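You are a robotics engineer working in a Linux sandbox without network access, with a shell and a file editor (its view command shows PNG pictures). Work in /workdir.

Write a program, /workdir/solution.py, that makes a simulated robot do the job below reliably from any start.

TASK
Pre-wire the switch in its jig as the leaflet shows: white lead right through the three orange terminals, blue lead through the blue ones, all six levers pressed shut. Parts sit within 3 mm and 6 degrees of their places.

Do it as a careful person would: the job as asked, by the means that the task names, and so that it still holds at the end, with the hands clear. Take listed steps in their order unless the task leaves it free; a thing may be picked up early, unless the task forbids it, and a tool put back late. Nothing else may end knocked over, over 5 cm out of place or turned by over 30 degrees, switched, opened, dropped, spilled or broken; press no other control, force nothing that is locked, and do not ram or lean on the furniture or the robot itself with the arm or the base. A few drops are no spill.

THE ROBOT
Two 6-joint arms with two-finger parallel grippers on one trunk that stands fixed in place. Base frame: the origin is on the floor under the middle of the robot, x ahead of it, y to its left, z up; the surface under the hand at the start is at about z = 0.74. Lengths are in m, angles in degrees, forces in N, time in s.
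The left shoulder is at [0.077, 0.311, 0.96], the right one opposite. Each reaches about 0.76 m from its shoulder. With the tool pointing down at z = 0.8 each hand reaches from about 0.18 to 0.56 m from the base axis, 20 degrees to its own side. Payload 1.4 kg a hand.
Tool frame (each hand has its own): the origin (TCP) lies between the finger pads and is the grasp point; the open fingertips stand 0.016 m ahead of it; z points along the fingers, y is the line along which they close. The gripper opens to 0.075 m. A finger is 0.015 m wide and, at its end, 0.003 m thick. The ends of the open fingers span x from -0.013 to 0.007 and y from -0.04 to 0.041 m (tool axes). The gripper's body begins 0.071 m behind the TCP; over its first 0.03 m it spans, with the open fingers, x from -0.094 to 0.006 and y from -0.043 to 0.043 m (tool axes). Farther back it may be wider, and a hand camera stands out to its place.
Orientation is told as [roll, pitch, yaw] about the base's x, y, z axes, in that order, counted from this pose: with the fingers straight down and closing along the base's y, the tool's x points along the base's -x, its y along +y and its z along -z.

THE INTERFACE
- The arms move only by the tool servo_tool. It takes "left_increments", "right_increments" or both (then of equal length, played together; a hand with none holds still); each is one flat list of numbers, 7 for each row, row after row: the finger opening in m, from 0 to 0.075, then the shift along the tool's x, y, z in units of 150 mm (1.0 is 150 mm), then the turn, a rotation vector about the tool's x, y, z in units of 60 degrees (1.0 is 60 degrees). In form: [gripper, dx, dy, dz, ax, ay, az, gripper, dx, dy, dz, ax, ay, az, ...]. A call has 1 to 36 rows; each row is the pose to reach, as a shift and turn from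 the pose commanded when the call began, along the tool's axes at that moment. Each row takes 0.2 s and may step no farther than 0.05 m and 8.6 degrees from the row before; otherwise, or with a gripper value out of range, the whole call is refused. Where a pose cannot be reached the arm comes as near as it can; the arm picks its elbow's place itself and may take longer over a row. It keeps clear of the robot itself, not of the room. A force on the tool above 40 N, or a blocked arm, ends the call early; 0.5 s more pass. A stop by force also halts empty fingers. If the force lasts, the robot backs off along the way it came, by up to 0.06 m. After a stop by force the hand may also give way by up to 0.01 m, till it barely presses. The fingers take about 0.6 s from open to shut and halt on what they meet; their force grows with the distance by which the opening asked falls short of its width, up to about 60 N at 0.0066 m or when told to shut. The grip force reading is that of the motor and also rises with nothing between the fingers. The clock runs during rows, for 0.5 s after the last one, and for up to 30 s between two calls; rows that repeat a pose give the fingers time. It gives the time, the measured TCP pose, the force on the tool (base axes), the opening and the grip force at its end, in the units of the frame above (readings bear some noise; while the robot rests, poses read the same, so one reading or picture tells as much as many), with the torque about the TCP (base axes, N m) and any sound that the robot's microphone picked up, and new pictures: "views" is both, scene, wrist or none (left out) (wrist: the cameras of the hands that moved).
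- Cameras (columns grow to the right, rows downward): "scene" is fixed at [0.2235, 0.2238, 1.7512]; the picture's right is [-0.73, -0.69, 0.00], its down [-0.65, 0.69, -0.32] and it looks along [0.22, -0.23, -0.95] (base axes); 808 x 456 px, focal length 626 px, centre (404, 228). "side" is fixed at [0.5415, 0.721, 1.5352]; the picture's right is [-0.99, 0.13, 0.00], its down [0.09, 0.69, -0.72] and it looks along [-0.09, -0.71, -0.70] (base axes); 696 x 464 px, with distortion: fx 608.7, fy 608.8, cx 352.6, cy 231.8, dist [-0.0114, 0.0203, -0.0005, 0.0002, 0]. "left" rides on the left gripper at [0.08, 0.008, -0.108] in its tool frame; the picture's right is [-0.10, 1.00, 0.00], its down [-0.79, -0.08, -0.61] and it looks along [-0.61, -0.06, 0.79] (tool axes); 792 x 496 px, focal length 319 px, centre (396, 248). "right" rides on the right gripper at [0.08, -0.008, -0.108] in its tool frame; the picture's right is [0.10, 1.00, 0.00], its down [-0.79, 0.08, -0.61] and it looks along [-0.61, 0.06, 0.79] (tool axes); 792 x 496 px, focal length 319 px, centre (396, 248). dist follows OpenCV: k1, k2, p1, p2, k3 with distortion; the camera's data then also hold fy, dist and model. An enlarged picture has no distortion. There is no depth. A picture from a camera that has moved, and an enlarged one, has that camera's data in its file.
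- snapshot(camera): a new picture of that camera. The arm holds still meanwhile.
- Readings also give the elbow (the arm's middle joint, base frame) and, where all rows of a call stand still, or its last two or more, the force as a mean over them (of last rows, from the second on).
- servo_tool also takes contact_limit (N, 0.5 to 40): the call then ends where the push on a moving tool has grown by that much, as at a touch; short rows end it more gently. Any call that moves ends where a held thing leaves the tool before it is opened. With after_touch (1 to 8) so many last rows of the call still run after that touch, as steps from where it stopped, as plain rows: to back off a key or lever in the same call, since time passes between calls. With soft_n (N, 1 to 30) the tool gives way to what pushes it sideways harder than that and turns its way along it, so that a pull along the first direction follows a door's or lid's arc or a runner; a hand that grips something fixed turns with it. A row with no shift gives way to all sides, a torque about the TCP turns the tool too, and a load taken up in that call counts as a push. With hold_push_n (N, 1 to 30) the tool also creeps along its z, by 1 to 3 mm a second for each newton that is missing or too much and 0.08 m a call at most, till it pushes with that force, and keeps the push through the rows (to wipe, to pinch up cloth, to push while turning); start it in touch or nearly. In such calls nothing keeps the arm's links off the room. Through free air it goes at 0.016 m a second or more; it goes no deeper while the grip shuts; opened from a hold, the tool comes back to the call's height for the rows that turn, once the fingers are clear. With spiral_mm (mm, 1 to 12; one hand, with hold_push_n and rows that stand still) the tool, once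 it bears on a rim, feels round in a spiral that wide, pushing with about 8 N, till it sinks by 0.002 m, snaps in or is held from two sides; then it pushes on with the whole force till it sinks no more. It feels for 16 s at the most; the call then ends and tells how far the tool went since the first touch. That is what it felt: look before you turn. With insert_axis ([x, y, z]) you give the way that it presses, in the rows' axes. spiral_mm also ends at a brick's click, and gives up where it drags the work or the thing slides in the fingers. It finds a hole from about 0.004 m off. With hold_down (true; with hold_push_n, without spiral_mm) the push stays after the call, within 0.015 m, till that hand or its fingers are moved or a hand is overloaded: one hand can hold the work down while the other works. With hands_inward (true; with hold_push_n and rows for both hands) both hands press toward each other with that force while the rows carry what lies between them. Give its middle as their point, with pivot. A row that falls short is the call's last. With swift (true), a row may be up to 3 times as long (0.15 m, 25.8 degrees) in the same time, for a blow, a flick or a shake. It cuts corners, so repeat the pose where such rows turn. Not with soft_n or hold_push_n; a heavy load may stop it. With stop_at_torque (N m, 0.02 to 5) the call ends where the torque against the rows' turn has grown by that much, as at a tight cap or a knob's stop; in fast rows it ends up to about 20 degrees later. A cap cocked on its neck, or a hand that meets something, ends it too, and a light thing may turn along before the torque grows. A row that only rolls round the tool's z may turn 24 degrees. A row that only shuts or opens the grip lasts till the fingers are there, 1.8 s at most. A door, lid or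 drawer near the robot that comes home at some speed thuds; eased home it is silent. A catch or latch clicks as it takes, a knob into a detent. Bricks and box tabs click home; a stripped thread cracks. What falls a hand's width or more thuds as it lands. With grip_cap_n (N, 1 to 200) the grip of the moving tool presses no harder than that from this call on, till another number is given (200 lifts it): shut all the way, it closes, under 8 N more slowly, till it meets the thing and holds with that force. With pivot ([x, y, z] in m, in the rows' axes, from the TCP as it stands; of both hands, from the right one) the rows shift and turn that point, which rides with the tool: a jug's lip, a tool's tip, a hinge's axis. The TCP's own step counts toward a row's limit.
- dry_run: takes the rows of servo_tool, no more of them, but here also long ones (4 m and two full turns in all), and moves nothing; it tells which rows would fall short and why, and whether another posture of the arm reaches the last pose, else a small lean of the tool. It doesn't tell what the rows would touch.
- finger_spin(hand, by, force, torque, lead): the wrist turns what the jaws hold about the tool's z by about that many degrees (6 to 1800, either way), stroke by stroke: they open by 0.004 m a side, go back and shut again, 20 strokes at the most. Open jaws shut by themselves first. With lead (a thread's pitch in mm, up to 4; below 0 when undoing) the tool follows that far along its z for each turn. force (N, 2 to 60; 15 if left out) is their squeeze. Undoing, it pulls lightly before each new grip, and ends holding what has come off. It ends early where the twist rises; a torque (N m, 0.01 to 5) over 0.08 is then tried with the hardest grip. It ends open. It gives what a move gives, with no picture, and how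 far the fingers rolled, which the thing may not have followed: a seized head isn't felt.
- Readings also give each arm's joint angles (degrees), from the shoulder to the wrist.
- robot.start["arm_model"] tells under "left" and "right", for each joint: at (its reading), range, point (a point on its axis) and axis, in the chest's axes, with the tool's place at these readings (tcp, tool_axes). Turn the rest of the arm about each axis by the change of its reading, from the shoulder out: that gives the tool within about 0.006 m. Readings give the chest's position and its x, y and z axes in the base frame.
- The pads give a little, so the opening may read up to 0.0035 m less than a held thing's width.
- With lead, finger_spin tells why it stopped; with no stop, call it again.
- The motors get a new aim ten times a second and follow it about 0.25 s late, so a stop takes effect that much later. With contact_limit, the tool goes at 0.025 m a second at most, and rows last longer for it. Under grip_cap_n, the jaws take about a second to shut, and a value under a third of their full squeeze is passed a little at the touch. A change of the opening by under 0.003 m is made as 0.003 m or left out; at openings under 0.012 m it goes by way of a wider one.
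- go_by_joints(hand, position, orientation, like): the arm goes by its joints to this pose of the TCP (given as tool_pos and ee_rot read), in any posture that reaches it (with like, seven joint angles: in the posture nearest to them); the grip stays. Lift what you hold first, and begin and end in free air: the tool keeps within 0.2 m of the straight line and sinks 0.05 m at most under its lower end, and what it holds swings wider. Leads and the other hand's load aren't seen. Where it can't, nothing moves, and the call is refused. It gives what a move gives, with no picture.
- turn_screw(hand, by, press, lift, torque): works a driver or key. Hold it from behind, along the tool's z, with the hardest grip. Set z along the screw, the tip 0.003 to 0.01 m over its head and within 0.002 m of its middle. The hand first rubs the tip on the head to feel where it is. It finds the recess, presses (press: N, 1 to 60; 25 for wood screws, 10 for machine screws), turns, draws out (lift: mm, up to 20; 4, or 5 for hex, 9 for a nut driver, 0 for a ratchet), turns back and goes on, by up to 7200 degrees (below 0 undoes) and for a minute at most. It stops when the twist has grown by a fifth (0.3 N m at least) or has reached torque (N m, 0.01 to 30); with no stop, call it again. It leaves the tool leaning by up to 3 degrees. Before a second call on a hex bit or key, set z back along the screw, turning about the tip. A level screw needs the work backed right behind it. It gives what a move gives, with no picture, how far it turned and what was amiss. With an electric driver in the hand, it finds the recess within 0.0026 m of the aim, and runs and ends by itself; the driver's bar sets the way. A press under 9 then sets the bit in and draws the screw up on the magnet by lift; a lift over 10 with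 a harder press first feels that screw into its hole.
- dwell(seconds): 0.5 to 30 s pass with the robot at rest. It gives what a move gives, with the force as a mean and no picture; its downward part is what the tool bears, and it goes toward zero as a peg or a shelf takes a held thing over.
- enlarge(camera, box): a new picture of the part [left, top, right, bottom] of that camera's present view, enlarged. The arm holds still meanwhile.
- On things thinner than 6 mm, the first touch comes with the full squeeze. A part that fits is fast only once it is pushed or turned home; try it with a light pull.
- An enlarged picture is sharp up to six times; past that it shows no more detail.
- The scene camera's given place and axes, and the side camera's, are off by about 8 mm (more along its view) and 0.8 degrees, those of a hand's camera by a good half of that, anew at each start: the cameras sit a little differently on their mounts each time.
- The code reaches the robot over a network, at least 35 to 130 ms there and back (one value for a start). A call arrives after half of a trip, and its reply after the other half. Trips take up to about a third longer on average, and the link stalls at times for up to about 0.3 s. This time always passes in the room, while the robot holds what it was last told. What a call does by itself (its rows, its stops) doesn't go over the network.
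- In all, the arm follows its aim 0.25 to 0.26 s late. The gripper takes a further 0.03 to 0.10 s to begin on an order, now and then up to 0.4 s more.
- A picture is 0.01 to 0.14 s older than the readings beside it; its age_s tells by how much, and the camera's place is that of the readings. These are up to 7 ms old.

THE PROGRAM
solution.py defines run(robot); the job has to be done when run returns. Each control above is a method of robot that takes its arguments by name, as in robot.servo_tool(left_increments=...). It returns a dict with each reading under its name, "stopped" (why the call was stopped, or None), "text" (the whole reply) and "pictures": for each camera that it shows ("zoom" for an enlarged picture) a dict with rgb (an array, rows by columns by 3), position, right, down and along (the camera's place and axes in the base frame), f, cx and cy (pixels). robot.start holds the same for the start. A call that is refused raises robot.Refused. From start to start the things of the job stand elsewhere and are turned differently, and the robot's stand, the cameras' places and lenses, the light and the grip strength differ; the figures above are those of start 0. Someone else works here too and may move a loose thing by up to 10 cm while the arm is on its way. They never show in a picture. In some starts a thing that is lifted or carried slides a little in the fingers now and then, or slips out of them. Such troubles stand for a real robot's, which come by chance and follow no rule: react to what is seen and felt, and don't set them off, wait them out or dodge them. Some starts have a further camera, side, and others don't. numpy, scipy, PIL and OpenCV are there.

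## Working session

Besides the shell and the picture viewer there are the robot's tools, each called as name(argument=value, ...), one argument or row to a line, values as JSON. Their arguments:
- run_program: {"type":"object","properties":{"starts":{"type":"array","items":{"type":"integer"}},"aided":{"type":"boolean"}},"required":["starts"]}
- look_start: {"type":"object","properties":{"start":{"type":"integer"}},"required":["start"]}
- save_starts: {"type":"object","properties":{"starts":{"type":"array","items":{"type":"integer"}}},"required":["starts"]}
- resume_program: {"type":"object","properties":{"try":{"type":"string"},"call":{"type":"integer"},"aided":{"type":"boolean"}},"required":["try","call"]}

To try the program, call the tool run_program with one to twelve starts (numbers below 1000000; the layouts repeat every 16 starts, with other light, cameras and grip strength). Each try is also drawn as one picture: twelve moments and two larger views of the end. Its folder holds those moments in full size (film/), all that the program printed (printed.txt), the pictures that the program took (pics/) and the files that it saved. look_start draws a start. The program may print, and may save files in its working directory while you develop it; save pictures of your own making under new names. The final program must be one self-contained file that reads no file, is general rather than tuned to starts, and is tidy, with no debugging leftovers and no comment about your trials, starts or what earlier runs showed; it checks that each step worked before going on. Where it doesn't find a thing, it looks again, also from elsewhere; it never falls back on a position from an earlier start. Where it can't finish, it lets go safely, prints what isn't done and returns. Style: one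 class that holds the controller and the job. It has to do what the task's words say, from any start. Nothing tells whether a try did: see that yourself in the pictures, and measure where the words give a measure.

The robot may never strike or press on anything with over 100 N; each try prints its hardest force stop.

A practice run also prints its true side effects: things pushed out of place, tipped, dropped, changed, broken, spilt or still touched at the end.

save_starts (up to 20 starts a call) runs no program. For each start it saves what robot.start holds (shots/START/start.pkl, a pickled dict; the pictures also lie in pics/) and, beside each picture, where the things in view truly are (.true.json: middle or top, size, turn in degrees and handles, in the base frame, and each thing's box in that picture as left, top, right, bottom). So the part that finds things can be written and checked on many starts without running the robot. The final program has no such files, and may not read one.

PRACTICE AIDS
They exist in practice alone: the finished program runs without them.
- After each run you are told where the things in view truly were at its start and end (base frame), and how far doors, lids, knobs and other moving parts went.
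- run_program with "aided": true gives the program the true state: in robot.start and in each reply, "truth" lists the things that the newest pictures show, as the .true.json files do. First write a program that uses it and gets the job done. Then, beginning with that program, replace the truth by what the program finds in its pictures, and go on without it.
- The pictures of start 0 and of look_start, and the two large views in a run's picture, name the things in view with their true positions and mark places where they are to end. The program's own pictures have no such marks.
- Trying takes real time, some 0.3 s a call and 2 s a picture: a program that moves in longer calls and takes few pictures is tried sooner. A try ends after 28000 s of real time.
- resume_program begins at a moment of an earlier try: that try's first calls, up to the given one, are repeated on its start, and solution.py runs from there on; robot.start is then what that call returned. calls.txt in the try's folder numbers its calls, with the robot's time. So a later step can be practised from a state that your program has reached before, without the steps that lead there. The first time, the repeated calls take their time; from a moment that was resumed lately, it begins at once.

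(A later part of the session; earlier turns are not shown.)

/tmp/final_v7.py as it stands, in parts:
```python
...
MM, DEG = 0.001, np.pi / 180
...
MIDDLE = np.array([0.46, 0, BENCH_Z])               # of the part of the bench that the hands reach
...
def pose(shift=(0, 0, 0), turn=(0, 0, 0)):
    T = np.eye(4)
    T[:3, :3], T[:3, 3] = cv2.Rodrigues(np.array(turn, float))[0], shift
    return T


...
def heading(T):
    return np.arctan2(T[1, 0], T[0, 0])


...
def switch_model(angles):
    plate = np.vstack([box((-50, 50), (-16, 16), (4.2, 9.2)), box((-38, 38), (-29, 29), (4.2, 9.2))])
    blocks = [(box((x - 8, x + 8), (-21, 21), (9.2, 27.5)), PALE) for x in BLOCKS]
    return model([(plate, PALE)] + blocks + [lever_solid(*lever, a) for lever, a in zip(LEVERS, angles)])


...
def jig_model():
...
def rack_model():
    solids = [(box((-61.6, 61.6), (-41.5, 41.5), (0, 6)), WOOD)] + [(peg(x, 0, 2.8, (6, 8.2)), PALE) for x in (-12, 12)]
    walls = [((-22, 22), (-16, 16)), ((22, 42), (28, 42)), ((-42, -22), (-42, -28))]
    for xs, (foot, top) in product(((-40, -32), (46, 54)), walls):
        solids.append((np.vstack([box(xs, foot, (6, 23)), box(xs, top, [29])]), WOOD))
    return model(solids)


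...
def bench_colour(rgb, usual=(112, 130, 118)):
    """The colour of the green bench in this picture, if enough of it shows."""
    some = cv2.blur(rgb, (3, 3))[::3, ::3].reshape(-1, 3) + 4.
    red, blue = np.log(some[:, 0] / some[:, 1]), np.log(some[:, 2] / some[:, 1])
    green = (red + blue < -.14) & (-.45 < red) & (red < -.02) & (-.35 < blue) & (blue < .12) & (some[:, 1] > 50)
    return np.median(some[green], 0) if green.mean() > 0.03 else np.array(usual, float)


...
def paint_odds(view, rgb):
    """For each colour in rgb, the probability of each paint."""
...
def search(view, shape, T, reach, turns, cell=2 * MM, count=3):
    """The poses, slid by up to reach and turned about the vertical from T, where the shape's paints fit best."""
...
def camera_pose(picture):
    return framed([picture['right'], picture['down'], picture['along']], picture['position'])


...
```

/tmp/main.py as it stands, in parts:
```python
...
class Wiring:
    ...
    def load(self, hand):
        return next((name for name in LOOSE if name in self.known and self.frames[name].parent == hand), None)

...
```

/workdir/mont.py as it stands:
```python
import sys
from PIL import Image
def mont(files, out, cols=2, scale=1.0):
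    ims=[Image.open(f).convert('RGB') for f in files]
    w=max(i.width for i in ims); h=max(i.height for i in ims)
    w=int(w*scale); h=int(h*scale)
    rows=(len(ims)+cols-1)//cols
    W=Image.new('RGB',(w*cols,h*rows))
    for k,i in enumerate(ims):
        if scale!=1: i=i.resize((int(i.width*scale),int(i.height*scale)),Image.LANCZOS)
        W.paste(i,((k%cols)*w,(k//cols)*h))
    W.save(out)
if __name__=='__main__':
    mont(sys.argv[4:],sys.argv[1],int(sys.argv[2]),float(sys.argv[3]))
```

```bash
cd /workdir && sed -n 1,270p src/d_job.py
```

```text
    # ------------------------------------------------------------ finding the things

    def identify(self, view, name, near, reach, height=None):
        """Finds name, turned any way, within reach of the point near: level at this height, or lying anyhow."""
        view.T, shape, others = self.where(view.camera), self.shape(name), self.others(name)
        rise, tilt = (20, 10) if height is None else (.7, .7 if name in SIDES else .2)
        doubt = sigmas(30, 30, rise, 0 if name in SIDES else tilt, tilt, 10)
        level = pose((*near[:2], BENCH_Z + (SEAT if height is None else height)))
        starts = search(view, shape, level, reach, np.arange(0, 360, 4) * DEG, CELLS[name], 2 + 2 * (height is None))
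        spread = np.diag(doubt ** 2 + sigmas(0, 0, 8, 2, 2, 0) ** 2)
        fits = [(fit(view, shape, T, others, spread, T), T) for T in starts + [T @ yawed(np.pi) for T in starts]]
        found, T = max(fits, key=lambda pair: pair[0].share * pair[0].count)
        if found.share > 0.5:
            self.enter(name, None, T, doubt)
            if self.measure(view, name, [found.T], 0.5):
                self.known.add(name)
        return name in self.known

    def in_terminals(self, name):
        """Whether the lead, however deep, is seen to stick in its terminals."""
        view = self.look('scene', 'jig', margin=0.06)
        for depth in (48, 32, 16):
            self.enter(name, 'switch', self.fed(self.home(name), depth), sigmas(3, .5, .5, 0, 1.5, 1.5))
            if self.measure(view, name, least=0.5) and self.inside(name, ENTERED):
                return self.confirm(name) and self.inside(name, ENTERED)
        return False

    def find(self, name, near):
        """Looks for name round the point near, then all over the bench: with the scene camera, then from the hands."""
        self.known.discard(name)
        self.map_clutter()
        if name in SIDES and self.in_terminals(name):
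            return self.known.add(name)
        grid = sorted(product((0.36, 0.52), np.arange(-0.36, 0.37, 0.18)), key=lambda spot: norm(spot - near[:2]))
        for camera in ('scene', *HANDS):
            for spot in [np.r_[spot, BENCH_Z] for spot in (near[:2], *grid)]:
                if camera in HANDS and not self.face(camera, spot, self.bearing(camera, spot), 60, 0.3):
                    continue
                view = self.picture(camera, [spot], 0.17)
                if self.identify(view, name, spot, 0.11, None if name in LOOSE else 0) and self.confirm(name):
                    return
                self.known.discard(name)
            if camera in HANDS:
                self.park(camera)
        raise Mishap(f'the {name} is nowhere to be seen')

    def confirm(self, name):
        """Looks at name aslant from the hands, which also tells how high and how level it lies."""
        middle, sightings = self.where(name)[:3, 3], 0
        for elevation, hand in product((40, 60), HANDS if middle[1] > 0 else HANDS[::-1]):
            bearing = self.bearing(hand, middle)
            if name in SIDES:
                bearing += np.clip((heading(self.where(name)) / DEG - bearing) % 180 - 90, -50, 50)
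            if sightings < 2 and self.face(hand, middle, bearing, elevation, 0.24):
                view = self.look(hand, name, margin=0.04)
                if name in LOOSE:
                    self.measure(view, 'jig', least=0.5)
                sightings += self.measure(view, name, least=0.5)
                self.park(hand)
        return sightings > 0

    def map_clutter(self):
        """Notes how far each spot of the bench is from things that are no part of this job."""
        view, cell = self.picture('scene'), 4 * MM
        grid, odds = overhead(view, np.array([0.54, 0.04, BENCH_Z]), (65, 115), cell)
        ours = np.isfinite(cast(self.others(None), view.T[:3, 3], grid.reshape(-1, 3))[0]).reshape(grid.shape[:2])
        taken = (odds[..., BENCH] + odds[..., DARK] < 0.25) & ~binary_dilation(ours, iterations=4)
        taken = binary_opening(taken, np.ones((2, 2)))
        taken |= binary_closing(taken, iterations=3)
        unseen = odds.max(-1) < 0.2
        self.clutter = Record(origin=grid[0, 0, :2], cell=cell, low=distance_transform_edt(~(taken | unseen)) * cell,
                              tall=(distance_transform_edt(~taken) - distance_transform_edt(taken)) * cell)

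    def survey(self):
        """Finds the things where they should lie at first, and learns how the cameras and arms really stand."""
        for hand in HANDS:
            self.fingers(hand, WIDE)
            self.measure(self.look(hand, hand, margin=0.012), hand)
        view = self.picture('scene')
        for name in ('jig', 'rack', 'switch'):
            for T in search(view, self.shape(name), pose(MIDDLE), (0.2, 0.42), np.arange(0, 360, 10) * DEG):
                if name not in self.known:
                    close_up = self.picture('scene', carry(T, self.shape(name).points), 0.06)
                    self.identify(close_up, name, T[:3, 3], 0.06, 0)
        for name in ('jig', 'rack'):
            if name not in self.known:
                self.find(name, MIDDLE)
        view = self.look('scene', 'rack', margin=0.03)
        for name in SIDES:
            self.identify(view, name, self.where('rack')[:3, 3], 0.035, NOTCH)
        for hand in HANDS:
            jig = self.where('jig')[:3, 3]
            if self.face(hand, jig, self.bearing(hand, jig), 55, 0.28):
                self.spot(self.look(hand, 'jig', margin=0.05), 'jig', 0.05)
                self.park(hand)
        self.surveyed = True

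    def take_stock(self):
        """Empties and parks the hands and makes sure of where each thing is."""
        self.clear_hands()
        if not self.surveyed:
            self.survey()
        for name in LOOSE:
            view = self.look('scene', name, margin=0.03) if name in self.known else None
            if view is None or not self.measure(view, name, least=0.5):
                self.find(name, self.where(name if name in self.frames else 'rack' if name in SIDES else 'jig')[:3, 3])
            elif name == 'switch':
                self.read_levers(view)
            if name in SIDES and self.frames[name].parent != 'switch' and self.inside(name, ENTERED):
                self.attach(name, 'switch', np.zeros(6))
        self.map_clutter()

    # ------------------------------------------------------------ picking and placing

    def grasps(self, name, final):
        """(cost, the tool's pose in the thing's frame) for each way to hold it; final ones serve for the job itself."""
        if name == 'switch':
            return [(abs(lean) / 20 + (yaw % 180) / 300 + (not 0 <= lean <= 30), fingertips((0, 0, 13), yaw, lean))
                    for yaw in (0, 90, 180, 270) for lean in (0, 15, 30, 45, -15)]
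        ways = product((33, 43), [180], [0]) if final else product((33, 45, 18, 3, -20), (0, 180), (0, 20))
        return [(abs(hold - 33) / 20 + lean / 10 + abs(roll) / 8,
                 pose(turn=(roll * DEG, 0, 0)) @ fingertips((hold, 0, -4), yaw, lean))
                for hold, yaw, lean in ways for roll in (0, -15, 15)]

    def effort(self, hand, name, T):
        """How awkward it is to open or shut the fingers on name with the hand at T; infinite if it cannot be done."""
        arm, cost = self.arms[hand], self.strain(hand, T)
        above = None if cost == np.inf else posture(arm, raised(T, 0.05))
        if above is None:
            return np.inf
        cost += 2 * max(0, 1 - np.abs(above - arm.limits.T).min() / (6 * DEG))
        shapes = [hand_model(round(opening / MM)) for opening in np.linspace(*JAWS[name], 3)]
        return cost + CRAMPED * any(collides(shape, backed(T, 0.004), self.things(name)) for shape in shapes)

    def destination(self, hand, name, grasp, goals, limit=np.inf):
        """The cost and the easiest of the (cost, pose) goals for name held so, if one is under the limit."""
        best = (limit, None)
        for extra, goal in goals:
            if extra < best[0]:
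                best = min(best, (extra + self.effort(hand, name, goal @ grasp), goal), key=lambda option: option[0])
        return best

    def plan(self, name, start, goals, final):
        """The easiest hand and grasp to take name from start to one of the goals."""
        best = Record(cost=np.inf, goals=goals, final=final)
        for (cost, grasp), hand in product(sorted(self.grasps(name, final), key=lambda option: option[0]), HANDS):
            cost += 2 * sum(apart(grasp, missed)[0] < 0.005 for missed in self.missed[name])
            cost += self.effort(hand, name, start @ grasp) if cost < best.cost else 0
            if cost < best.cost:
                extra, goal = self.destination(hand, name, grasp, goals, best.cost - cost)
                if goal is not None:
                    best.cost, best.hand, best.grasp = cost + extra, hand, grasp
        return best

    def laybys(self, name, goals):
        """(cost, pose) of places on the bare bench in front of the jig from which name can be brought to a goal."""
        taken = np.vstack([carry(T, shape.points) for shape, T in self.things(name)])
        spots = np.array([(x, y, BENCH_Z + REST[name]) for x in (0.36, 0.32) for y in np.arange(-0.2, 0.21, 0.04)])
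        room = np.minimum(norm(spots[:, None, :2] - taken[:, :2], axis=2).min(1), self.clutter_at(spots)[0])
        chosen = spots[np.argsort(np.abs(spots[:, 1]) - spots[:, 0] - 10 * np.minimum(room, 0.075))[:2]]
        poses = [pose(spot) @ yawed(yaw * DEG) for spot in chosen for yaw in range(0, 360, 45)]
        return sorted([(DETOUR + self.plan(name, T, goals, True).cost, T) for T in poses], key=lambda option: option[0])

    def route(self, name):
        """A plan straight to the thing's place or, where that is too awkward, to a spot from which it is easy."""
        start, goals = self.where(name), self.places(name)
        plan = self.plan(name, start, goals, True)
        if plan.cost > (CRAMPED if self.frames[name].parent == 'switch' else DETOUR):
            plan = min(plan, self.plan(name, start, self.laybys(name, goals), False), key=lambda option: option.cost)
        if plan.cost == np.inf:
            raise Mishap(f'the {name} is out of reach')
        return plan

    def choose(self, name, hand, goals, limit=np.inf):
        """The easiest of the goals for name as it now lies in the hand."""
        goal = self.destination(hand, name, inv(self.frames[name].T), goals, limit)[1]
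        if goal is None:
            raise Mishap(f'the {name} lies badly in the fingers')
        return goal

    def pick(self, name, hand, grasp):
        """Shuts the fingers on name, after two looks at it on the way down."""
        self.park(OTHER[hand])
        self.fingers(hand, JAWS[name][1])
        hovers = [backed(self.where(name) @ grasp, distance) for distance in (0.09, 0.07, 0.055, 0.04)]
        hovers = [T for T in hovers if posture(self.arms[hand], T) is not None]
        self.travel(hand, hovers[0] if hovers else raised(self.where(name) @ grasp, 0.05))
        free = self.frames[name].parent != 'switch'
        self.loosen(name, sigmas(4, 4 * free, 0, 0, 0, 4 * free))
        if not self.spot(self.look(hand, name, margin=0.03), name, 0.02):
            raise Mishap(f'the {name} is not where it was')
        self.move(hand, backed(self.where(name) @ grasp, 0.04))
        if not self.measure(self.look(hand, name), name, least=0.5):
            raise Mishap(f'the {name} is not where it was')
        self.move(hand, self.where(name) @ grasp, 0.006)
        if apart(self.where(hand), self.where(name) @ grasp)[0] > 0.009 or self.grip(hand) < JAWS[name][0]:
            self.missed[name].append(grasp)
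            self.known.discard(name)
            raise Mishap(f'the fingers got no hold of the {name}')
        self.attach(name, hand, sigmas(1.5, 1.5, 1, 2, 2, 2))
        if name in SIDES:
            self.square_lead(name, hand)

    def square_lead(self, name, hand):
        """The pads have pushed the lead into the plane between them."""
        T = self.frames[name].T
        along = T[:3, 0] * [1, 0, 1] / norm(T[[0, 2], 0])
        across = np.array([0, np.sign(T[1, 1]), 0])
        squared = framed([along, across, np.cross(along, across)], T[:3, 3] * [1, 0, 1])
        self.enter(name, hand, squared, sigmas(2, .5, 2, 0, 2, .7))

    def withdraw(self, name, hand):
        """Draws a held lead clear of the terminals if its tip may be in one."""
        tip = carry(self.seen_from('switch', name), BARE_END)
        if (np.abs(tip / MM - (0, 0, HOME[2])) < (35, 21, 10)).all():
            self.move(hand, pose(self.where('switch')[:3, 0] * (0.045 - tip[0])) @ self.where(hand), 0.005, False)

    def lift(self, name, hand):
        if name in SIDES:
            self.withdraw(name, hand)
        self.move(hand, raised(self.where(hand), 0.04))
        if self.arms[hand].opening < JAWS[name][0]:
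            raise Mishap(f'the {name} has slipped out')
        if name == 'switch':
            self.measure(self.look(hand, name), name)

    def put(self, name, hand, goals):
        """Sets name down at the easiest of the goals and lets go."""
        goal = inv(self.where('jig')) @ self.choose(name, hand, goals)

        def over(height):
            return raised(self.where('jig') @ goal, height) @ inv(self.frames[name].T)

        self.travel(hand, over(0.04))
        if name == 'switch':
            for height in (0.04, 0.018):
                self.move(hand, over(height), 0.005)
                view = self.look(hand, name, 'jig')
                self.measure(view, 'jig')
                self.loosen(name, sigmas(1, 1, 1, 2, 2, 2))
                self.measure(view, name)
            self.settle(hand, over(0.04), over(0.018), 'jig', (1.3, 1.3, 4))
        self.move(hand, over(-0.003), 0.005, False)
        self.attach(name, 'jig', sigmas(1, 1, 1, 1, 1, 1))
        if name in SIDES:
            self.enter(name, 'jig', goal, sigmas(5, 5, .7, 0, .7, 5))
        self.fingers(hand, JAWS[name][1])
        self.move(hand, backed(self.where(hand), 0.07))
        view = self.look(hand, name, 'jig')
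        self.measure(view, 'jig')
        if not self.measure(view, name, least=0.5):
            raise Mishap(f'the {name} is not where it was put')

    def release(self, name, hand):
        """Lets go of a lead that is far enough in the terminals to stay there."""
        self.attach(name, 'switch', sigmas(1, .5, .5, 0, 1, 1))
        self.move(hand, self.where(hand), free=False)
        self.fingers(hand, 0.014)
        self.move(hand, backed(self.where(hand), 0.04))

    def clear_hands(self):
        """Puts down what a hand still holds, and parks both."""
        for hand in sorted(HANDS, key=lambda hand: self.load(hand) is not None):
            name = self.load(hand)
            if name and self.fingers(hand, 0) < JAWS[name][0]:
                self.attach(name, None, np.zeros(6))
                self.known.discard(name)
            elif name in SIDES and self.inside(name, 25):
                self.release(name, hand)
```

```bash
cd /workdir && sed -n 270,520p src/d_job.py; cat dev/wrap.py; cat dev/full.py; cat build.sh
```

```text
                self.release(name, hand)
            elif name:
                if name in SIDES:
                    self.withdraw(name, hand)
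                self.put(name, hand, self.laybys(name, self.places(name)))
            if self.arms[hand].grip == 0:
                self.fingers(hand, np.clip(self.arms[hand].opening + 0.005, 0.015, WIDE))
            self.park(hand)

    # ------------------------------------------------------------ the switch and the leads

    def home(self, name, roll=0):
        """The lead's place in the switch's frame."""
        return pose(np.array(HOME) * [1, SIDES[name], 1] * MM, (roll * DEG, 0, 0))

    def fed(self, home, depth, beside=0, above=0):
        """A lead's pose in the switch's frame on its way to home."""
        return pose(np.array([STROKE - depth, beside, above]) * MM) @ home

    def places(self, name):
        """(cost, pose) of the ways in which name may end."""
        if name == 'switch':
            return [(0, self.where('jig') @ pose((0, 0, SEAT)))]
        return [(roll / 15, self.where('switch') @ self.home(name, roll)) for roll in (0, 10, 20, 30)]

    def seated(self):
        miss = twist(pose((0, 0, -SEAT)) @ self.seen_from('jig', 'switch'))
        return (np.abs(miss) < sigmas(5, 5, 3, 4, 4, 9)).all()

    def tip(self, name):
        """Where the lead's tip is (mm): how deep in the terminals, and how far beside and above their axis."""
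        x, y, z = (carry(inv(self.home(name)) @ self.seen_from('switch', name), BARE_END) - BARE_END) / MM
        return np.array([STROKE - x, y, z])

    def inside(self, name, depth):
        return depth < self.tip(name)[0] < STROKE + 8 and norm(self.tip(name)[1:]) < 4

    def clamped(self, name):
        return not all(self.levers[SIDES[name], x] for x in BLOCKS)

    def threaded(self, name):
        return self.frames[name].parent == 'switch' and self.inside(name, THROUGH - GIVE * self.clamped(name))

    def seat_switch(self):
        plan = self.route('switch')
        self.pick('switch', plan.hand, plan.grasp)
        self.lift('switch', plan.hand)
        self.put('switch', plan.hand, self.places('switch') if plan.final else plan.goals)

    def feeding(self, name, home, depth, beside=0, above=0):
        """The hand's pose with the tip of its lead this deep in the terminals and this far off their axis (mm)."""
        return self.where('switch') @ self.fed(home, depth, beside, above) @ inv(self.frames[name].T)

    def watch(self, name, hand, home, viewpoints=(None, *VIEWPOINTS)):
        """Measures the hand against the jig with its own camera, and the lead from the side with the other's."""
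        self.measure(self.look(hand, 'jig'), 'jig')
        mouth, bearing = carry(self.where('switch'), home[:3, 3]), heading(self.where('switch')) / DEG
        sweep = self.line(hand, [self.feeding(name, home, depth) for depth in (-30, STROKE + 20)], 0.03)
        for point in viewpoints:
            if point is None or self.face(OTHER[hand], mouth, bearing + point[0], point[1], 0.3, sweep):
                view = self.look(OTHER[hand], 'jig', name, margin=0.01)
                if all([self.measure(view, thing) for thing in ('jig', 'switch', name)]):
                    return True
        return False

    def line_up(self, name, hand, home, aim):
        """Brings the lead's tip before the first mouth."""
        for attempt in range(6):
            self.stroke(hand, self.feeding(name, home, -26, *aim), self.feeding(name, home, -2.5, *aim))
            if self.watch(name, hand, home) and norm(self.tip(name)[1:] - aim) < 0.9 + 0.2 * attempt:
                return
        raise Mishap(f'the {name} lead does not come in line')

    def feed(self, name, hand, home, aim):
        """Pushes the lead on, terminal by terminal. Where it catches, draws it back a little and returns False."""
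        for depth in (12, 30, 46, 62):
            if depth > self.tip(name)[0] + 4:
                self.move(hand, self.feeding(name, home, depth, *aim), 0.005, False)
                self.loosen(name, sigmas(1, .5, .5, 0, 1, 1))
                self.loosen('switch', sigmas(1, .3, .3, .3, .3, .3))
                self.watch(name, hand, home, [None] if depth > 30 else [None, *VIEWPOINTS])
                if not self.inside(name, min(depth - 5, THROUGH + 1)):
                    self.move(hand, self.feeding(name, home, self.tip(name)[0] - 11, *aim), 0.005, False)
                    return False
        return True

    def thread(self, name):
        if self.clamped(name):
            raise Mishap(f'a shut lever bars the way of the {name} lead')
        plan = self.route(name)
        hand, begun = plan.hand, plan.final and self.frames[name].parent == 'switch'
        self.pick(name, hand, plan.grasp)
        if not begun:
            self.lift(name, hand)
        if not plan.final:
            return self.put(name, hand, plan.goals)
        home = inv(self.where('switch')) @ self.choose(name, hand, self.places(name))
        if not begun:
            self.travel(hand, self.feeding(name, home, -30, above=22))
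        if not (self.watch(name, hand, home, VIEWPOINTS) or begun):
            raise Mishap(f'the {name} lead cannot be seen in the hand')
        home = inv(self.where('switch')) @ self.choose(name, hand, self.places(name), CRAMPED)
        for aim in AIMS:
            if not self.inside(name, ENTERED):
                self.line_up(name, hand, home, aim)
            if self.feed(name, hand, home, aim):
                self.release(name, hand)
                view = self.look(OTHER[hand], 'jig', name, margin=0.005)
                for thing in ('jig', 'switch', name):
                    self.measure(view, thing)
                return
        raise Mishap(f'the {name} lead keeps catching')

    # ------------------------------------------------------------ the levers

    def pinch(self, lever, lean, turned=0, away=0):
        """The tool's pose that holds the lever by its edges, turned so many degrees toward shut, or so many mm away."""
        point = on_lever(*lever, LEVER_OPEN - turned, (0, 14.7, 0)) + away * np.array([0, -.5, .87])
        return self.where('switch') @ fingertips(point, 90, lean - lever[0] * turned) @ pose(TIP - PINCH)

    def plan_levers(self, side):
        """The hand, its first lean and its turn (degrees) that best take this side's levers past their dead centre."""
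        options = []
        for hand, least, turn in product(HANDS, range(4, 32, 2), (40, 38, 36)):
            lean = least + turn * (side > 0)
            poses = [self.pinch((side, x), lean, turned) for x in BLOCKS[::2] for turned in (0, turn)]
            cost = (40 - turn) / 3 + (max(least + turn - 50, 0) / 8) ** 2
            options.append((cost + max(self.strain(hand, T) for T in poses), hand, lean, turn))
        if min(options)[0] == np.inf:
            raise Mishap('the levers are out of reach')
        return min(options)[1:]

    def read_levers(self, view):
        """Notes of each lever whether the view shows it open or shut, where it tells."""
        eye, T, others = view.T[:3, 3], self.where('switch'), self.others('switch')
        for lever in LEVERS:
            blade, paint = box((-3, 0, 3), np.arange(6, 17), [0]), ORANGE if lever[0] > 0 else BLUE
            points = carry(T, np.vstack([on_lever(*lever, angle, blade) for angle in (0, LEVER_OPEN)]) * MM)
            shapes = [switch_model(tuple({**self.levers, lever: angle}.values())) for angle in (0, LEVER_OPEN)]
            if_shut, if_open = (cast([(shape, T), *others], eye, points)[1] == paint for shape in shapes)
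            rgb = sample(view, project(view, points)[None])[0]
            hues, shown = np.diff(np.log(rgb + 4)), paint_odds(view, rgb)[:, paint] > 0.5
            if (if_shut & if_open).any():
                shown |= norm(hues - np.median(hues[if_shut & if_open], 0), axis=1) < 0.25
            votes = (shown == if_shut)[if_shut != if_open]
            if len(votes) > 5 and not 0.5 < votes.mean() < 0.75:
                self.levers[lever] = 0 if votes.mean() > 0.5 else LEVER_OPEN

    def review(self, hand):
        """Looks at the switch in its jig, at its levers and at the leads in it."""
        view = self.look(hand, 'jig', margin=0.02)
        self.measure(view, 'jig')
        self.loosen('switch', sigmas(1, 1, .2, .2, .2, 1))
        if not self.measure(view, 'switch', least=0.5):
            raise Mishap('the switch is not where it was')
        self.read_levers(view)
        for name in SIDES:
            if self.frames[name].parent == 'switch':
                self.loosen(name, sigmas(1, 0, 0, 0, 0, 0))
                if not self.measure(view, name):
                    raise Mishap(f'the {name} lead is not where it was')

    def take_lever(self, hand, lever, lean):
        """Pinches the lever by its edges, and tells whether it is held."""
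        def line_up():
            self.settle(hand, self.pinch(lever, lean, away=35), self.pinch(lever, lean, away=13), 'switch', (1, 2, 2))

        line_up()
        view = self.look(hand, 'jig')
        self.measure(view, 'jig')
        self.measure(view, 'switch')
        line_up()
        self.move(hand, self.pinch(lever, lean), 0.004, False)
        return apart(self.where(hand), self.pinch(lever, lean))[0] < 0.004 and 0.008 < self.grip(hand) < 0.012

    def press(self, hand, lever, lean, turn):
        """Turns the pinched lever, bearing down on it, past its dead centre, from where it snaps shut."""
        error = inv(self.pinch(lever, lean)) @ self.where(hand)
        arc = self.line(hand, [self.pinch(lever, lean, turned) @ error for turned in np.linspace(0, turn, 25)])
        easing = np.interp(np.linspace(0, turn, len(arc)), (22, 34, 40), (1, .45, .3))
        shares = [.25, .5, .75, 1, 1, *easing, .25, .15, .04, .04]
        force = self.where('switch')[:3, :3] @ (HOLD_DOWN * [1, lever[0], 1])
        self.push(hand, arc[:1] * 5 + arc + arc[-1:] * 4, np.outer(shares, force))
        self.levers[lever] = 0

    def shut_levers(self, name):
        side = SIDES[name]
        hand, lean, turn = self.plan_levers(side)
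        self.park(OTHER[hand])
        self.fingers(hand, ASTRIDE)
        vantage = self.pinch((side, 0), lean - turn * (side > 0) + 6, away=50)
        self.travel(hand, vantage)
        self.review(hand)
        for _ in range(5):
            remaining = [(side, x) for x in BLOCKS if self.levers[side, x]]
            if not (remaining and self.seated() and self.threaded(name)):
                return
            held = self.take_lever(hand, remaining[-1], lean)
            if held:
                self.press(hand, remaining[-1], lean, turn)
            self.fingers(hand, ASTRIDE)
            self.move(hand, self.pinch(remaining[-1], lean, turn * held, 35), free=False)
            self.move(hand, vantage)
            self.review(hand)

    # ------------------------------------------------------------ the whole job

    def undone(self):
        """(words, action) for each step of the leaflet that is not done, in their order."""
        steps = []
        if not (self.known >= {'jig', 'switch'} and self.seated()):
            steps.append(('seat the switch in the jig', self.seat_switch))
        for name, side in SIDES.items():
            if not (self.known >= {'switch', name} and self.threaded(name)):
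                steps.append((f'thread the {name} lead', partial(self.thread, name)))
            if any(self.levers[side, x] for x in BLOCKS):
                steps.append((f'shut the levers on the {name} lead', partial(self.shut_levers, name)))
        return steps

    def attempt(self, action):
        try:
            action()
        except (Mishap, self.robot.Refused) as mishap:
            print('Mishap:', mishap)
            return False
        return True

    def work(self):
        """Goes through the leaflet; after each step or mishap it takes stock and goes on from what it finds."""
        for _ in range(ROUNDS):
            if not any(self.attempt(self.take_stock) for _ in range(4)):
                break
            if not self.undone():
                return
            self.attempt(self.undone()[0][1])
        if not self.attempt(self.clear_hands):
            for hand in HANDS:
                self.attempt(partial(self.fingers, hand, WIDE))
                self.attempt(partial(self.park, hand))
        for words, _ in self.undone():
            print('Not done:', words)


def run(robot):
    Wiring(robot).work()

import time, pickle, sys
np.set_printoptions(precision=2, suppress=True, linewidth=200)
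U = np.repeat([1000, 1 / DEG], 3)
class Dbg(Wiring):
    verbose = False
    def __init__(self, robot):
        self.n = 0; self.lines = []; self.truth = {}; self.log = []
        super().__init__(robot); self.reading = robot.start; self.keep(robot.start)
    def keep(self, r):
        for t in r.get('truth', []): self.truth[t['name']] = t
    def say(self, *a):
        self.lines.append('%6.1f ' % self.reading['time_s'] + ' '.join(str(x) for x in a))
    def flush(self):
        open('dbg.txt', 'w').write('\n'.join(self.lines) + '\n'); pickle.dump(self.log, open('views.pkl', 'wb'))
    def picture(self, camera, about=None, margin=0.015):
        rb = self.robot; me = self
        class P:
            def __getattr__(s, k):
                def f(**kw):
                    r = getattr(rb, k)(**kw); me.keep(r); me.pic = list(r['pictures'].values())[0]; return r
                return f
        self.robot = P()
        try: v = super().picture(camera, about, margin)
        finally: self.robot = rb
        self.n += 1; v.n = self.n; v.im = v.rgb.astype(np.uint8).copy(); v.png = cv2.imencode('.jpg', self.pic['rgb'][:, :, ::-1], [1, 95])[1]
        cv2.imwrite('v%03d.jpg' % v.n, v.im[:, :, ::-1]); return v
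    def snap(self):
        return dict(T={n: self.where(n) for n in self.frames}, P=self.covariance.copy(), levers=dict(self.levers), opening={h: a.opening for h, a in self.arms.items()},
                    q={h: a.q.copy() for h, a in self.arms.items()}, parent={n: f.parent for n, f in self.frames.items()}, truth=dict(self.truth), known=set(self.known))
    def update(self, view, name, starts, least):
        T0 = inv(self.where(view.camera)) @ self.where(name); before = self.snap(); t = time.time()
        S = self.doubt(view.camera, name)[1]
        ok = super().update(view, name, starts, least); f = self.last_fit
        Tc = before['T'][view.camera]; d = twist(inv(Tc @ T0) @ f.T)
        self.say('v%d' % view.n, view.camera, name, 'OK' if ok else 'FAIL', 'share %.2f n %d' % (f.share, f.count), 'inn', d * U, 'sig', np.sqrt(np.diag(S)) * U, 'chi %.1f' % np.sqrt(d @ solve(S, d)))
        v = Record(**vars(view)); v.T = Tc
        e = outline(v, self.shape(name), f.T, [(self.shape(n), before['T'][n]) for n in self.frames if n != name and (n in self.known or n in HANDS)])
        if len(e.pixels):
            off, w = match(v, e, 3)
            for p, o, k in zip(e.pixels, off, w):
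                cv2.circle(view.im, tuple((p * 16).round().astype(int)), 16, (0, 255, 0) if k > .3 and abs(o) < 1.5 else (255, 0, 255) if k > .3 else (255, 0, 0), -1, cv2.LINE_AA, 4)
        cv2.imwrite('v%03d.jpg' % view.n, view.im[:, :, ::-1])
        self.log.append(dict(n=view.n, png=view.png, f=view.f, centre=view.centre, bench=view.bench, camera=view.camera, name=name, ok=ok, share=f.share, before=before, after=self.snap(), S=S, fit=f.T, starts=starts))
        return ok
    def displace(self, name, step):
        self.say('SLIDE', name, round(step[0, 3] * 1000, 1), 'flip' if step[0, 0] < 0 else ''); super().displace(name, step)
    def best_fit(self, *a):
        self.last_fit = super().best_fit(*a); return self.last_fit
    def read_levers(self, view):
        super().read_levers(view); t = self.truth
        tr = [t.get('%s %s terminal lever' % ({19.5: 'first', 0: 'second', -19.5: 'third'}[x], 'orange' if s > 0 else 'blue'), {}).get('now') for s, x in LEVERS]
        bad = any(a is not None and abs(a - b) > 10 for a, b in zip(tr, self.levers.values()))
        self.say('LEVERS', 'WRONG' if bad else 'ok', view.camera, list(self.levers.values()), tr)
    def note(self, reply):
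        super().note(reply); self.keep(reply)
        extra = [k for k in reply if not (k.startswith('stop') or k.startswith('left') or k.startswith('right') or k.startswith('chest') or k in ('time_s', 'text', 'truth', 'pictures', 'stopped'))]
        odd = [l for l in reply['text'].split('\n') if not (l.startswith(('left_', 'right_', 'chest', 'time_s', 'stops so')) or 'joints allow' in l)]
        if odd: self.say('REPLY', odd)
    def report(self, tag, hand, path, **k):
        arm = self.arms[hand]; goal = forward(arm, path[-1])[0]; T = self.where(hand)
        if self.verbose: self.say('  ' + tag, hand, len(path), 'to', goal[:3, 3] * 1000, 'err', (T[:3, 3] - goal[:3, 3]) * 1000, 'dq', (self.joints(hand) - path[-1]) / DEG, 'F', self.reading[hand + '_contact_force'], 'w', round(arm.opening * 1000, 1), k or '')
    def follow(self, hand, path, *a, **options):
        r = super().follow(hand, path, *a, **options); self.report('follow', hand, path, **options); return r
    def tell(self, name):
        key = {'switch': 'lever-terminal switch', 'white': 'white bridge lead', 'blue': 'blue bridge lead'}[name]
        T = self.where(name); t = self.truth.get(key)
        self.say('TELL', name, carry(T, (0, 0, .014 if name == 'switch' else 0)) * 1000, 'yaw %.1f' % (heading(T) / DEG), 'truth', t and (t['centre'], t['yaw'], t['tilt']), *self.rel(name, key))
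    def rel(self, name, key):
        if name == 'switch' or key not in self.truth: return ()
        s = self.truth['lever-terminal switch']; S = pose(s['centre']) @ yawed(s['yaw'] * DEG) @ pose((0, 0, -.014))
        return 'in switch: est', self.seen_from('switch', name)[:3, 3] * 1000, 'true', carry(inv(S), self.truth[key]['centre']) * 1000
    def attempt(self, action):
        f = getattr(action, 'func', action); self.say('STEP', f.__name__, getattr(action, 'args', ''))
        def logged():
            try: action()
            except (Mishap, self.robot.Refused) as e: self.say('MISHAP', e); raise
        return super().attempt(logged)
    def watch(self, name, *a, **k):
        ok = super().watch(name, *a, **k); self.say('TIP', self.tip(name), *(self.rel(name, name + ' bridge lead') if self.truth else ())); return ok
    def feed(self, name, hand, home, aim):
        before = self.tip(name); ok = super().feed(name, hand, home, aim); self.say('FEED', ok, aim, 'from', before, 'to', self.tip(name)); return ok
    def route(self, name):
        t = time.time(); p = super().route(name); self.say('ROUTE', name, p.hand, 'final' if p.final else 'detour', '%.1f' % p.cost, 'took %.1f' % (time.time() - t)); return p
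    def plan_levers(self, side):
        p = super().plan_levers(side); self.say('PLAN', p); return p
    def find(self, name, near):
        self.say('FIND', name, near); super().find(name, near)
        if name in LOOSE: self.tell(name)
    def press(self, hand, lever, *a):
        self.say('PRESS', lever); super().press(hand, lever, *a)
    def push(self, hand, *a):
        self.say('DOWN', twist(inv(self.where('switch')) @ self.where(hand) @ pose(TIP))[:3] * 1000, 'w %.1f' % (self.arms[hand].opening * 1000)); super().push(hand, *a)
        if self.truth:
            self.look(hand, 'switch'); s = self.truth['lever-terminal switch']
            self.say('ST', [round(k['now']) for n, k in sorted(self.truth.items()) if 'terminal lever' in n], s['centre'], 'tilt', s['tilt'])
def run(robot):
    w = Dbg(robot)
    try: w.work()
    finally: w.flush()
#!/bin/bash
cat src/a_geometry.py src/b_vision.py src/c_control.py src/d_job.py > /tmp/main.py
if [ -n "$1" ]; then sed '/^def run(robot)/,$d' /tmp/main.py | cat - dev/wrap.py "$1" > solution.py; else cp /tmp/main.py solution.py; fi
python3 -c "import ast;ast.parse(open('solution.py').read())"
```

```bash
cd /workdir && ls runs/049_start402 runs/049_start402/pics | head -80; ls runs/049_start402/film; head -40 runs/049_start402/calls.txt | cut -c1-200; cat runs/049_start408/printed.txt
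```

```text
runs/049_start402:
calls.txt
film
film.png
pics
printed.txt
solution.py

runs/049_start402/pics:
000_left.json
000_left.png
000_right.json
000_right.png
000_scene.json
000_scene.png
000_side.json
000_side.png
005_zoom.json
005_zoom.png
008_zoom.json
008_zoom.png
009_scene.json
009_scene.png
010_zoom.json
010_zoom.png
011_zoom.json
011_zoom.png
012_zoom.json
012_zoom.png
013_zoom.json
013_zoom.png
014_zoom.json
014_zoom.png
015_scene.json
015_scene.png
016_zoom.json
016_zoom.png
017_zoom.json
017_zoom.png
020_zoom.json
020_zoom.png
024_zoom.json
024_zoom.png
027_zoom.json
027_zoom.png
030_zoom.json
030_zoom.png
034_zoom.json
034_zoom.png
037_zoom.json
037_zoom.png
038_zoom.json
038_zoom.png
039_zoom.json
039_zoom.png
040_scene.json
040_scene.png
044_zoom.json
044_zoom.png
046_zoom.json
046_zoom.png
053_zoom.json
053_zoom.png
056_zoom.json
056_zoom.png
059_zoom.json
059_zoom.png
069_zoom.json
069_zoom.png
072_zoom.json
072_zoom.png
073_zoom.json
073_zoom.png
074_zoom.json
074_zoom.png
075_scene.json
075_scene.png
079_zoom.json
079_zoom.png
081_zoom.json
00_0s.png
01_33s.png
02_65s.png
03_98s.png
04_137s.png
05_193s.png
06_238s.png
07_321s.png
08_413s.png
09_470s.png
10_516s.png
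11_559s.png
1 2.3 s servo_tool
2 3.1 s go_by_joints
3 3.9 s go_by_joints
4 4.9 s servo_tool
5 5.0 s enlarge
6 6.0 s servo_tool
7 6.1 s enlarge
8 6.3 s snapshot
9 7.0 s enlarge
10 7.8 s enlarge
11 8.6 s enlarge
12 9.9 s enlarge
13 10.8 s enlarge
14 11.5 s snapshot
15 11.7 s enlarge
16 12.8 s enlarge
17 17.2 s servo_tool
18 17.3 s enlarge
19 20.6 s servo_tool
20 26.6 s servo_tool
21 26.7 s enlarge
22 32.8 s servo_tool
23 32.9 s enlarge
24 40.2 s servo_tool
25 40.3 s enlarge
26 46.3 s servo_tool
27 49.5 s servo_tool
28 49.5 s enlarge
29 52.9 s servo_tool
30 53.0 s enlarge
31 53.2 s enlarge
32 53.4 s enlarge
33 53.5 s snapshot
34 54.8 s servo_tool
35 59.6 s servo_tool
36 59.7 s enlarge
37 62.0 s servo_tool
38 62.1 s enlarge
39 64.8 s servo_tool
40 68.3 s servo_tool
Mishap: the white lead does not come in line
Mishap: the white is not where it was put
Mishap: the switch is nowhere to be seen
Mishap: the switch is nowhere to be seen
Mishap: the switch is nowhere to be seen
Not done: seat the switch in the jig
Not done: thread the white lead
Not done: shut the levers on the white lead
Not done: thread the blue lead
Not done: shut the levers on the blue lead
```

save_starts(
  starts=[402,408],
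)

```text
shots/402: start.pkl, pics/000_scene.true.json, pics/000_right.true.json, pics/000_left.true.json, pics/000_side.true.json
shots/408: start.pkl, pics/000_scene.true.json, pics/000_right.true.json, pics/000_left.true.json, pics/000_side.true.json
```

```bash
cd /workdir && python3 - <<'E'
import json
for s in (402,408):
    for t in json.load(open(f'shots/{s}/pics/000_scene.true.json')) if isinstance(json.load(open(f'shots/{s}/pics/000_scene.true.json')),list) else json.load(open(f'shots/{s}/pics/000_scene.true.json')).get('things',[]):
        print(s,{k:v for k,v in t.items() if k in('name','centre','yaw','tilt')})
E
cd runs/049_start402/pics; python3 /workdir/mont.py /tmp/m.png 3 0.6 009_scene.png 010_zoom.png 011_zoom.png 012_zoom.png 013_zoom.png 014_zoom.png 016_zoom.png 017_zoom.png 020_zoom.png 024_zoom.png 027_zoom.png 030_zoom.png
```

```text
402 {'name': 'lever-terminal switch', 'centre': [0.438, 0.061, 0.754], 'yaw': 129.0, 'tilt': 0}
402 {'name': 'white bridge lead', 'centre': [0.452, -0.29, 0.765], 'yaw': -90.0, 'tilt': 0}
402 {'name': 'blue bridge lead', 'centre': [0.408, -0.29, 0.765], 'yaw': -90.0, 'tilt': 0}
402 {'name': 'grey bell push module', 'centre': [0.42, 0.29, 0.757], 'yaw': -90.0, 'tilt': 0}
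402 {'name': 'white socket module', 'centre': [0.42, 0.235, 0.757], 'yaw': -90.0, 'tilt': 0}
402 {'name': 'red pigtail', 'centre': [0.511, 0.284, 0.788], 'yaw': -90.0, 'tilt': 2}
402 {'name': 'brown pigtail', 'centre': [0.512, 0.252, 0.788], 'yaw': -90.0, 'tilt': 2}
402 {'name': 'cream switch module', 'centre': [0.42, 0.18, 0.757], 'yaw': -90.0, 'tilt': 0}
402 {'name': 'blue pigtail', 'centre': [0.547, 0.283, 0.788], 'yaw': -90.0, 'tilt': 2}
402 {'name': 'white pigtail', 'centre': [0.512, 0.218, 0.788], 'yaw': -90.0, 'tilt': 2}
402 {'name': 'green pigtail', 'centre': [0.547, 0.25, 0.788], 'yaw': -90.0, 'tilt': 2}
402 {'name': 'white face plate', 'centre': [0.44, 0.605, 0.757], 'yaw': -90.0, 'tilt': 0}
402 {'name': 'black pigtail', 'centre': [0.548, 0.218, 0.788], 'yaw': -90.0, 'tilt': 2}
402 {'name': 'yellow pigtail', 'centre': [0.548, 0.186, 0.788], 'yaw': -90.0, 'tilt': 2}
402 {'name': 'first blue terminal lever', 'centre': [0.433, 0.082, 0.776]}
402 {'name': 'first orange terminal lever', 'centre': [0.418, 0.071, 0.776]}
408 {'name': 'lever-terminal switch', 'centre': [0.496, 0.293, 0.754], 'yaw': 73.0, 'tilt': 0}
408 {'name': 'white bridge lead', 'centre': [0.502, -0.09, 0.765], 'yaw': -90.0, 'tilt': 0}
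408 {'name': 'blue bridge lead', 'centre': [0.458, -0.09, 0.765], 'yaw': -90.0, 'tilt': 0}
408 {'name': 'grey bell push module', 'centre': [0.47, 0.49, 0.757], 'yaw': -90.0, 'tilt': 0}
408 {'name': 'white socket module', 'centre': [0.47, 0.435, 0.757], 'yaw': -90.0, 'tilt': 0}
408 {'name': 'cream switch module', 'centre': [0.47, 0.38, 0.757], 'yaw': -90.0, 'tilt': 0}
408 {'name': 'first orange terminal lever', 'centre': [0.493, 0.315, 0.776]}
408 {'name': 'second orange terminal lever', 'centre': [0.487, 0.296, 0.776]}
408 {'name': 'red pigtail', 'centre': [0.561, 0.484, 0.788], 'yaw': -90.0, 'tilt': 2}
408 {'name': 'brown pigtail', 'centre': [0.561, 0.453, 0.788], 'yaw': -90.0, 'tilt': 2}
408 {'name': 'third orange terminal lever', 'centre': [0.481, 0.277, 0.776]}
408 {'name': 'white pigtail', 'centre': [0.562, 0.418, 0.788], 'yaw': -90.0, 'tilt': 2}
408 {'name': 'first blue terminal lever', 'centre': [0.511, 0.309, 0.776]}
408 {'name': 'second blue terminal lever', 'centre': [0.505, 0.291, 0.776]}
408 {'name': 'third blue terminal lever', 'centre': [0.499, 0.272, 0.776]}
408 {'name': 'blue pigtail', 'centre': [0.597, 0.484, 0.788], 'yaw': -90.0, 'tilt': 2}
```

View /tmp/m.png

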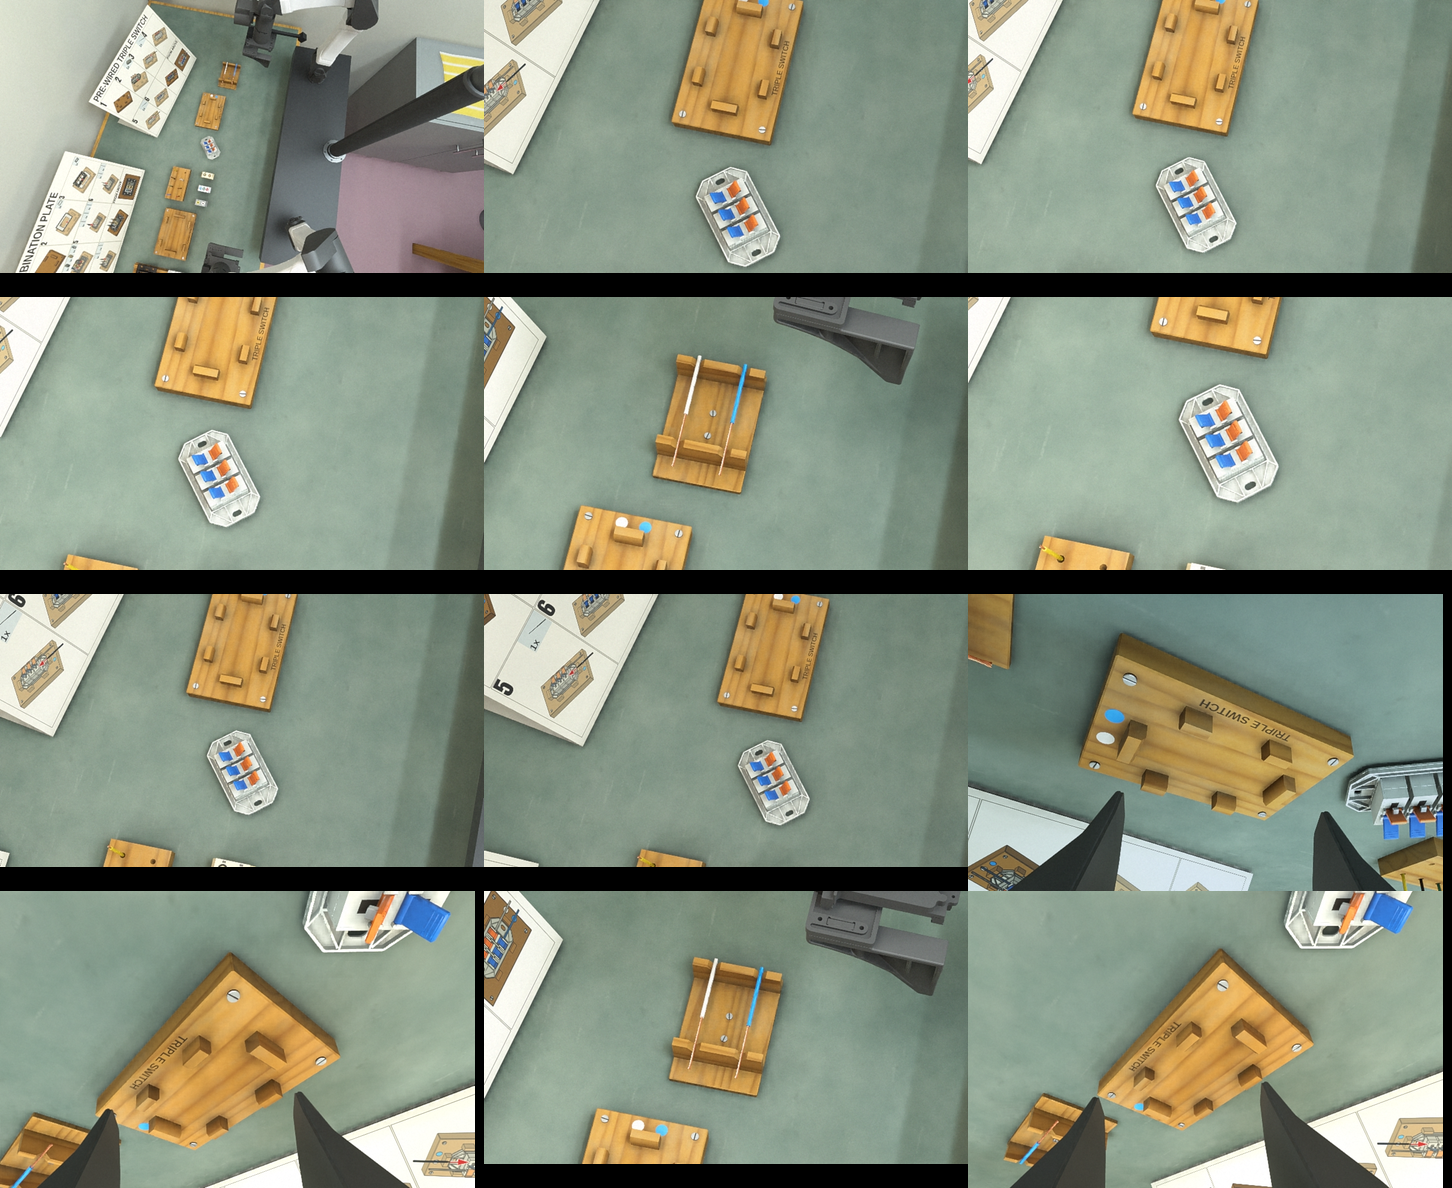

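```bash
cd /workdir && cat dev/fake.py; ls dev shots; cat > /tmp/t1.py <<'E'
import sys,pickle; sys.path.insert(0,'/workdir')
import numpy as np, cv2
exec(open('/tmp/final_v7.py').read())
s=pickle.load(open('/workdir/shots/402/start.pkl','rb'))
p=s['pictures']['scene']
view=Record(T=camera_pose(p),bench=bench_colour(p['rgb']),f=p['f'],centre=np.array([p['cx'],p['cy']])-.5,rgb=cv2.GaussianBlur(p['rgb'].astype(np.float32),(0,0),.8))
print(view.bench)
odds=paint_odds(view,view.rgb)
cols=np.array([[60,140,80],[200,140,40],[255,255,255],[255,80,0],[0,80,255],[220,120,120],[20,20,20]],float)
cv2.imwrite('/tmp/o.png',cv2.resize(np.hstack([p['rgb'][:,100:500],(odds@cols)[:,100:500]]).astype(np.uint8)[:,:,::-1],None,fx=2,fy=2))
for sh in (jig_model(),rack_model(),switch_model((60,)*6)):
    print([ (T[:2,3].round(3),round(heading(T)/DEG)) for T in search(view,sh,pose(MIDDLE),(0.2,0.42),np.arange(0,360,10)*DEG)])
E
python3 /tmp/t1.py
```

```text
import pickle, sys
exec(''.join(open('/workdir/src/' + f).read() for f in ('a_geometry.py', 'b_vision.py', 'c_control.py', 'd_job.py')))
np.set_printoptions(precision=2, suppress=True, linewidth=200)
def fake(start, snap=None):
    w = Wiring(Record(start=pickle.load(open('/workdir/shots/%d/start.pkl' % start, 'rb'))))
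    if snap:
        for n, T in snap['T'].items():
            if n in THINGS: w.enter(n, None, T, np.zeros(6))
            if 'stand' in n: w.frames[n].T = T
        w.known = set(snap['known']) | {'switch'}
    return w
dev:
an1.py
an3.py
an5.py
ba1.py
ba2.py
ba3.py
ba4.py
ba5.py
base0.py
cal1.py
cal2.py
creep.py
data.py
dims.py
dims2.py
dims3.py
dims4.py
drops.py
fake.py
fing.py
fing2.py
fing3.py
full.py
lev.py
lev2.py
off.py
paints.py
reach.py
show.sh
slide.py
stage.py
stiff.py
sum.sh
t_search.py
verb.py
verdict.py
vis0.py
wrap.py
x1.py
x10.py
x11.py
x12.py
x13.py
x2.py
x3.py
x4.py
x5.py
x6.py
x7.py
x8.py
x9.py

shots:
0
1
10
11
113
12
13
14
15
2
3
4
402
408
5
6
7
8
9
[116. 133. 119.]
[(array([ 0.47 , -0.038]), 80), (array([ 0.496, -0.04 ]), 100), (array([0.51 , 0.114]), -120)]
[(array([ 0.446, -0.32 ]), 70), (array([ 0.442, -0.344]), -90), (array([ 0.51 , -0.198]), -10)]
[(array([0.468, 0.042]), 130), (array([0.454, 0.058]), 130), (array([0.482, 0.026]), 130)]
```

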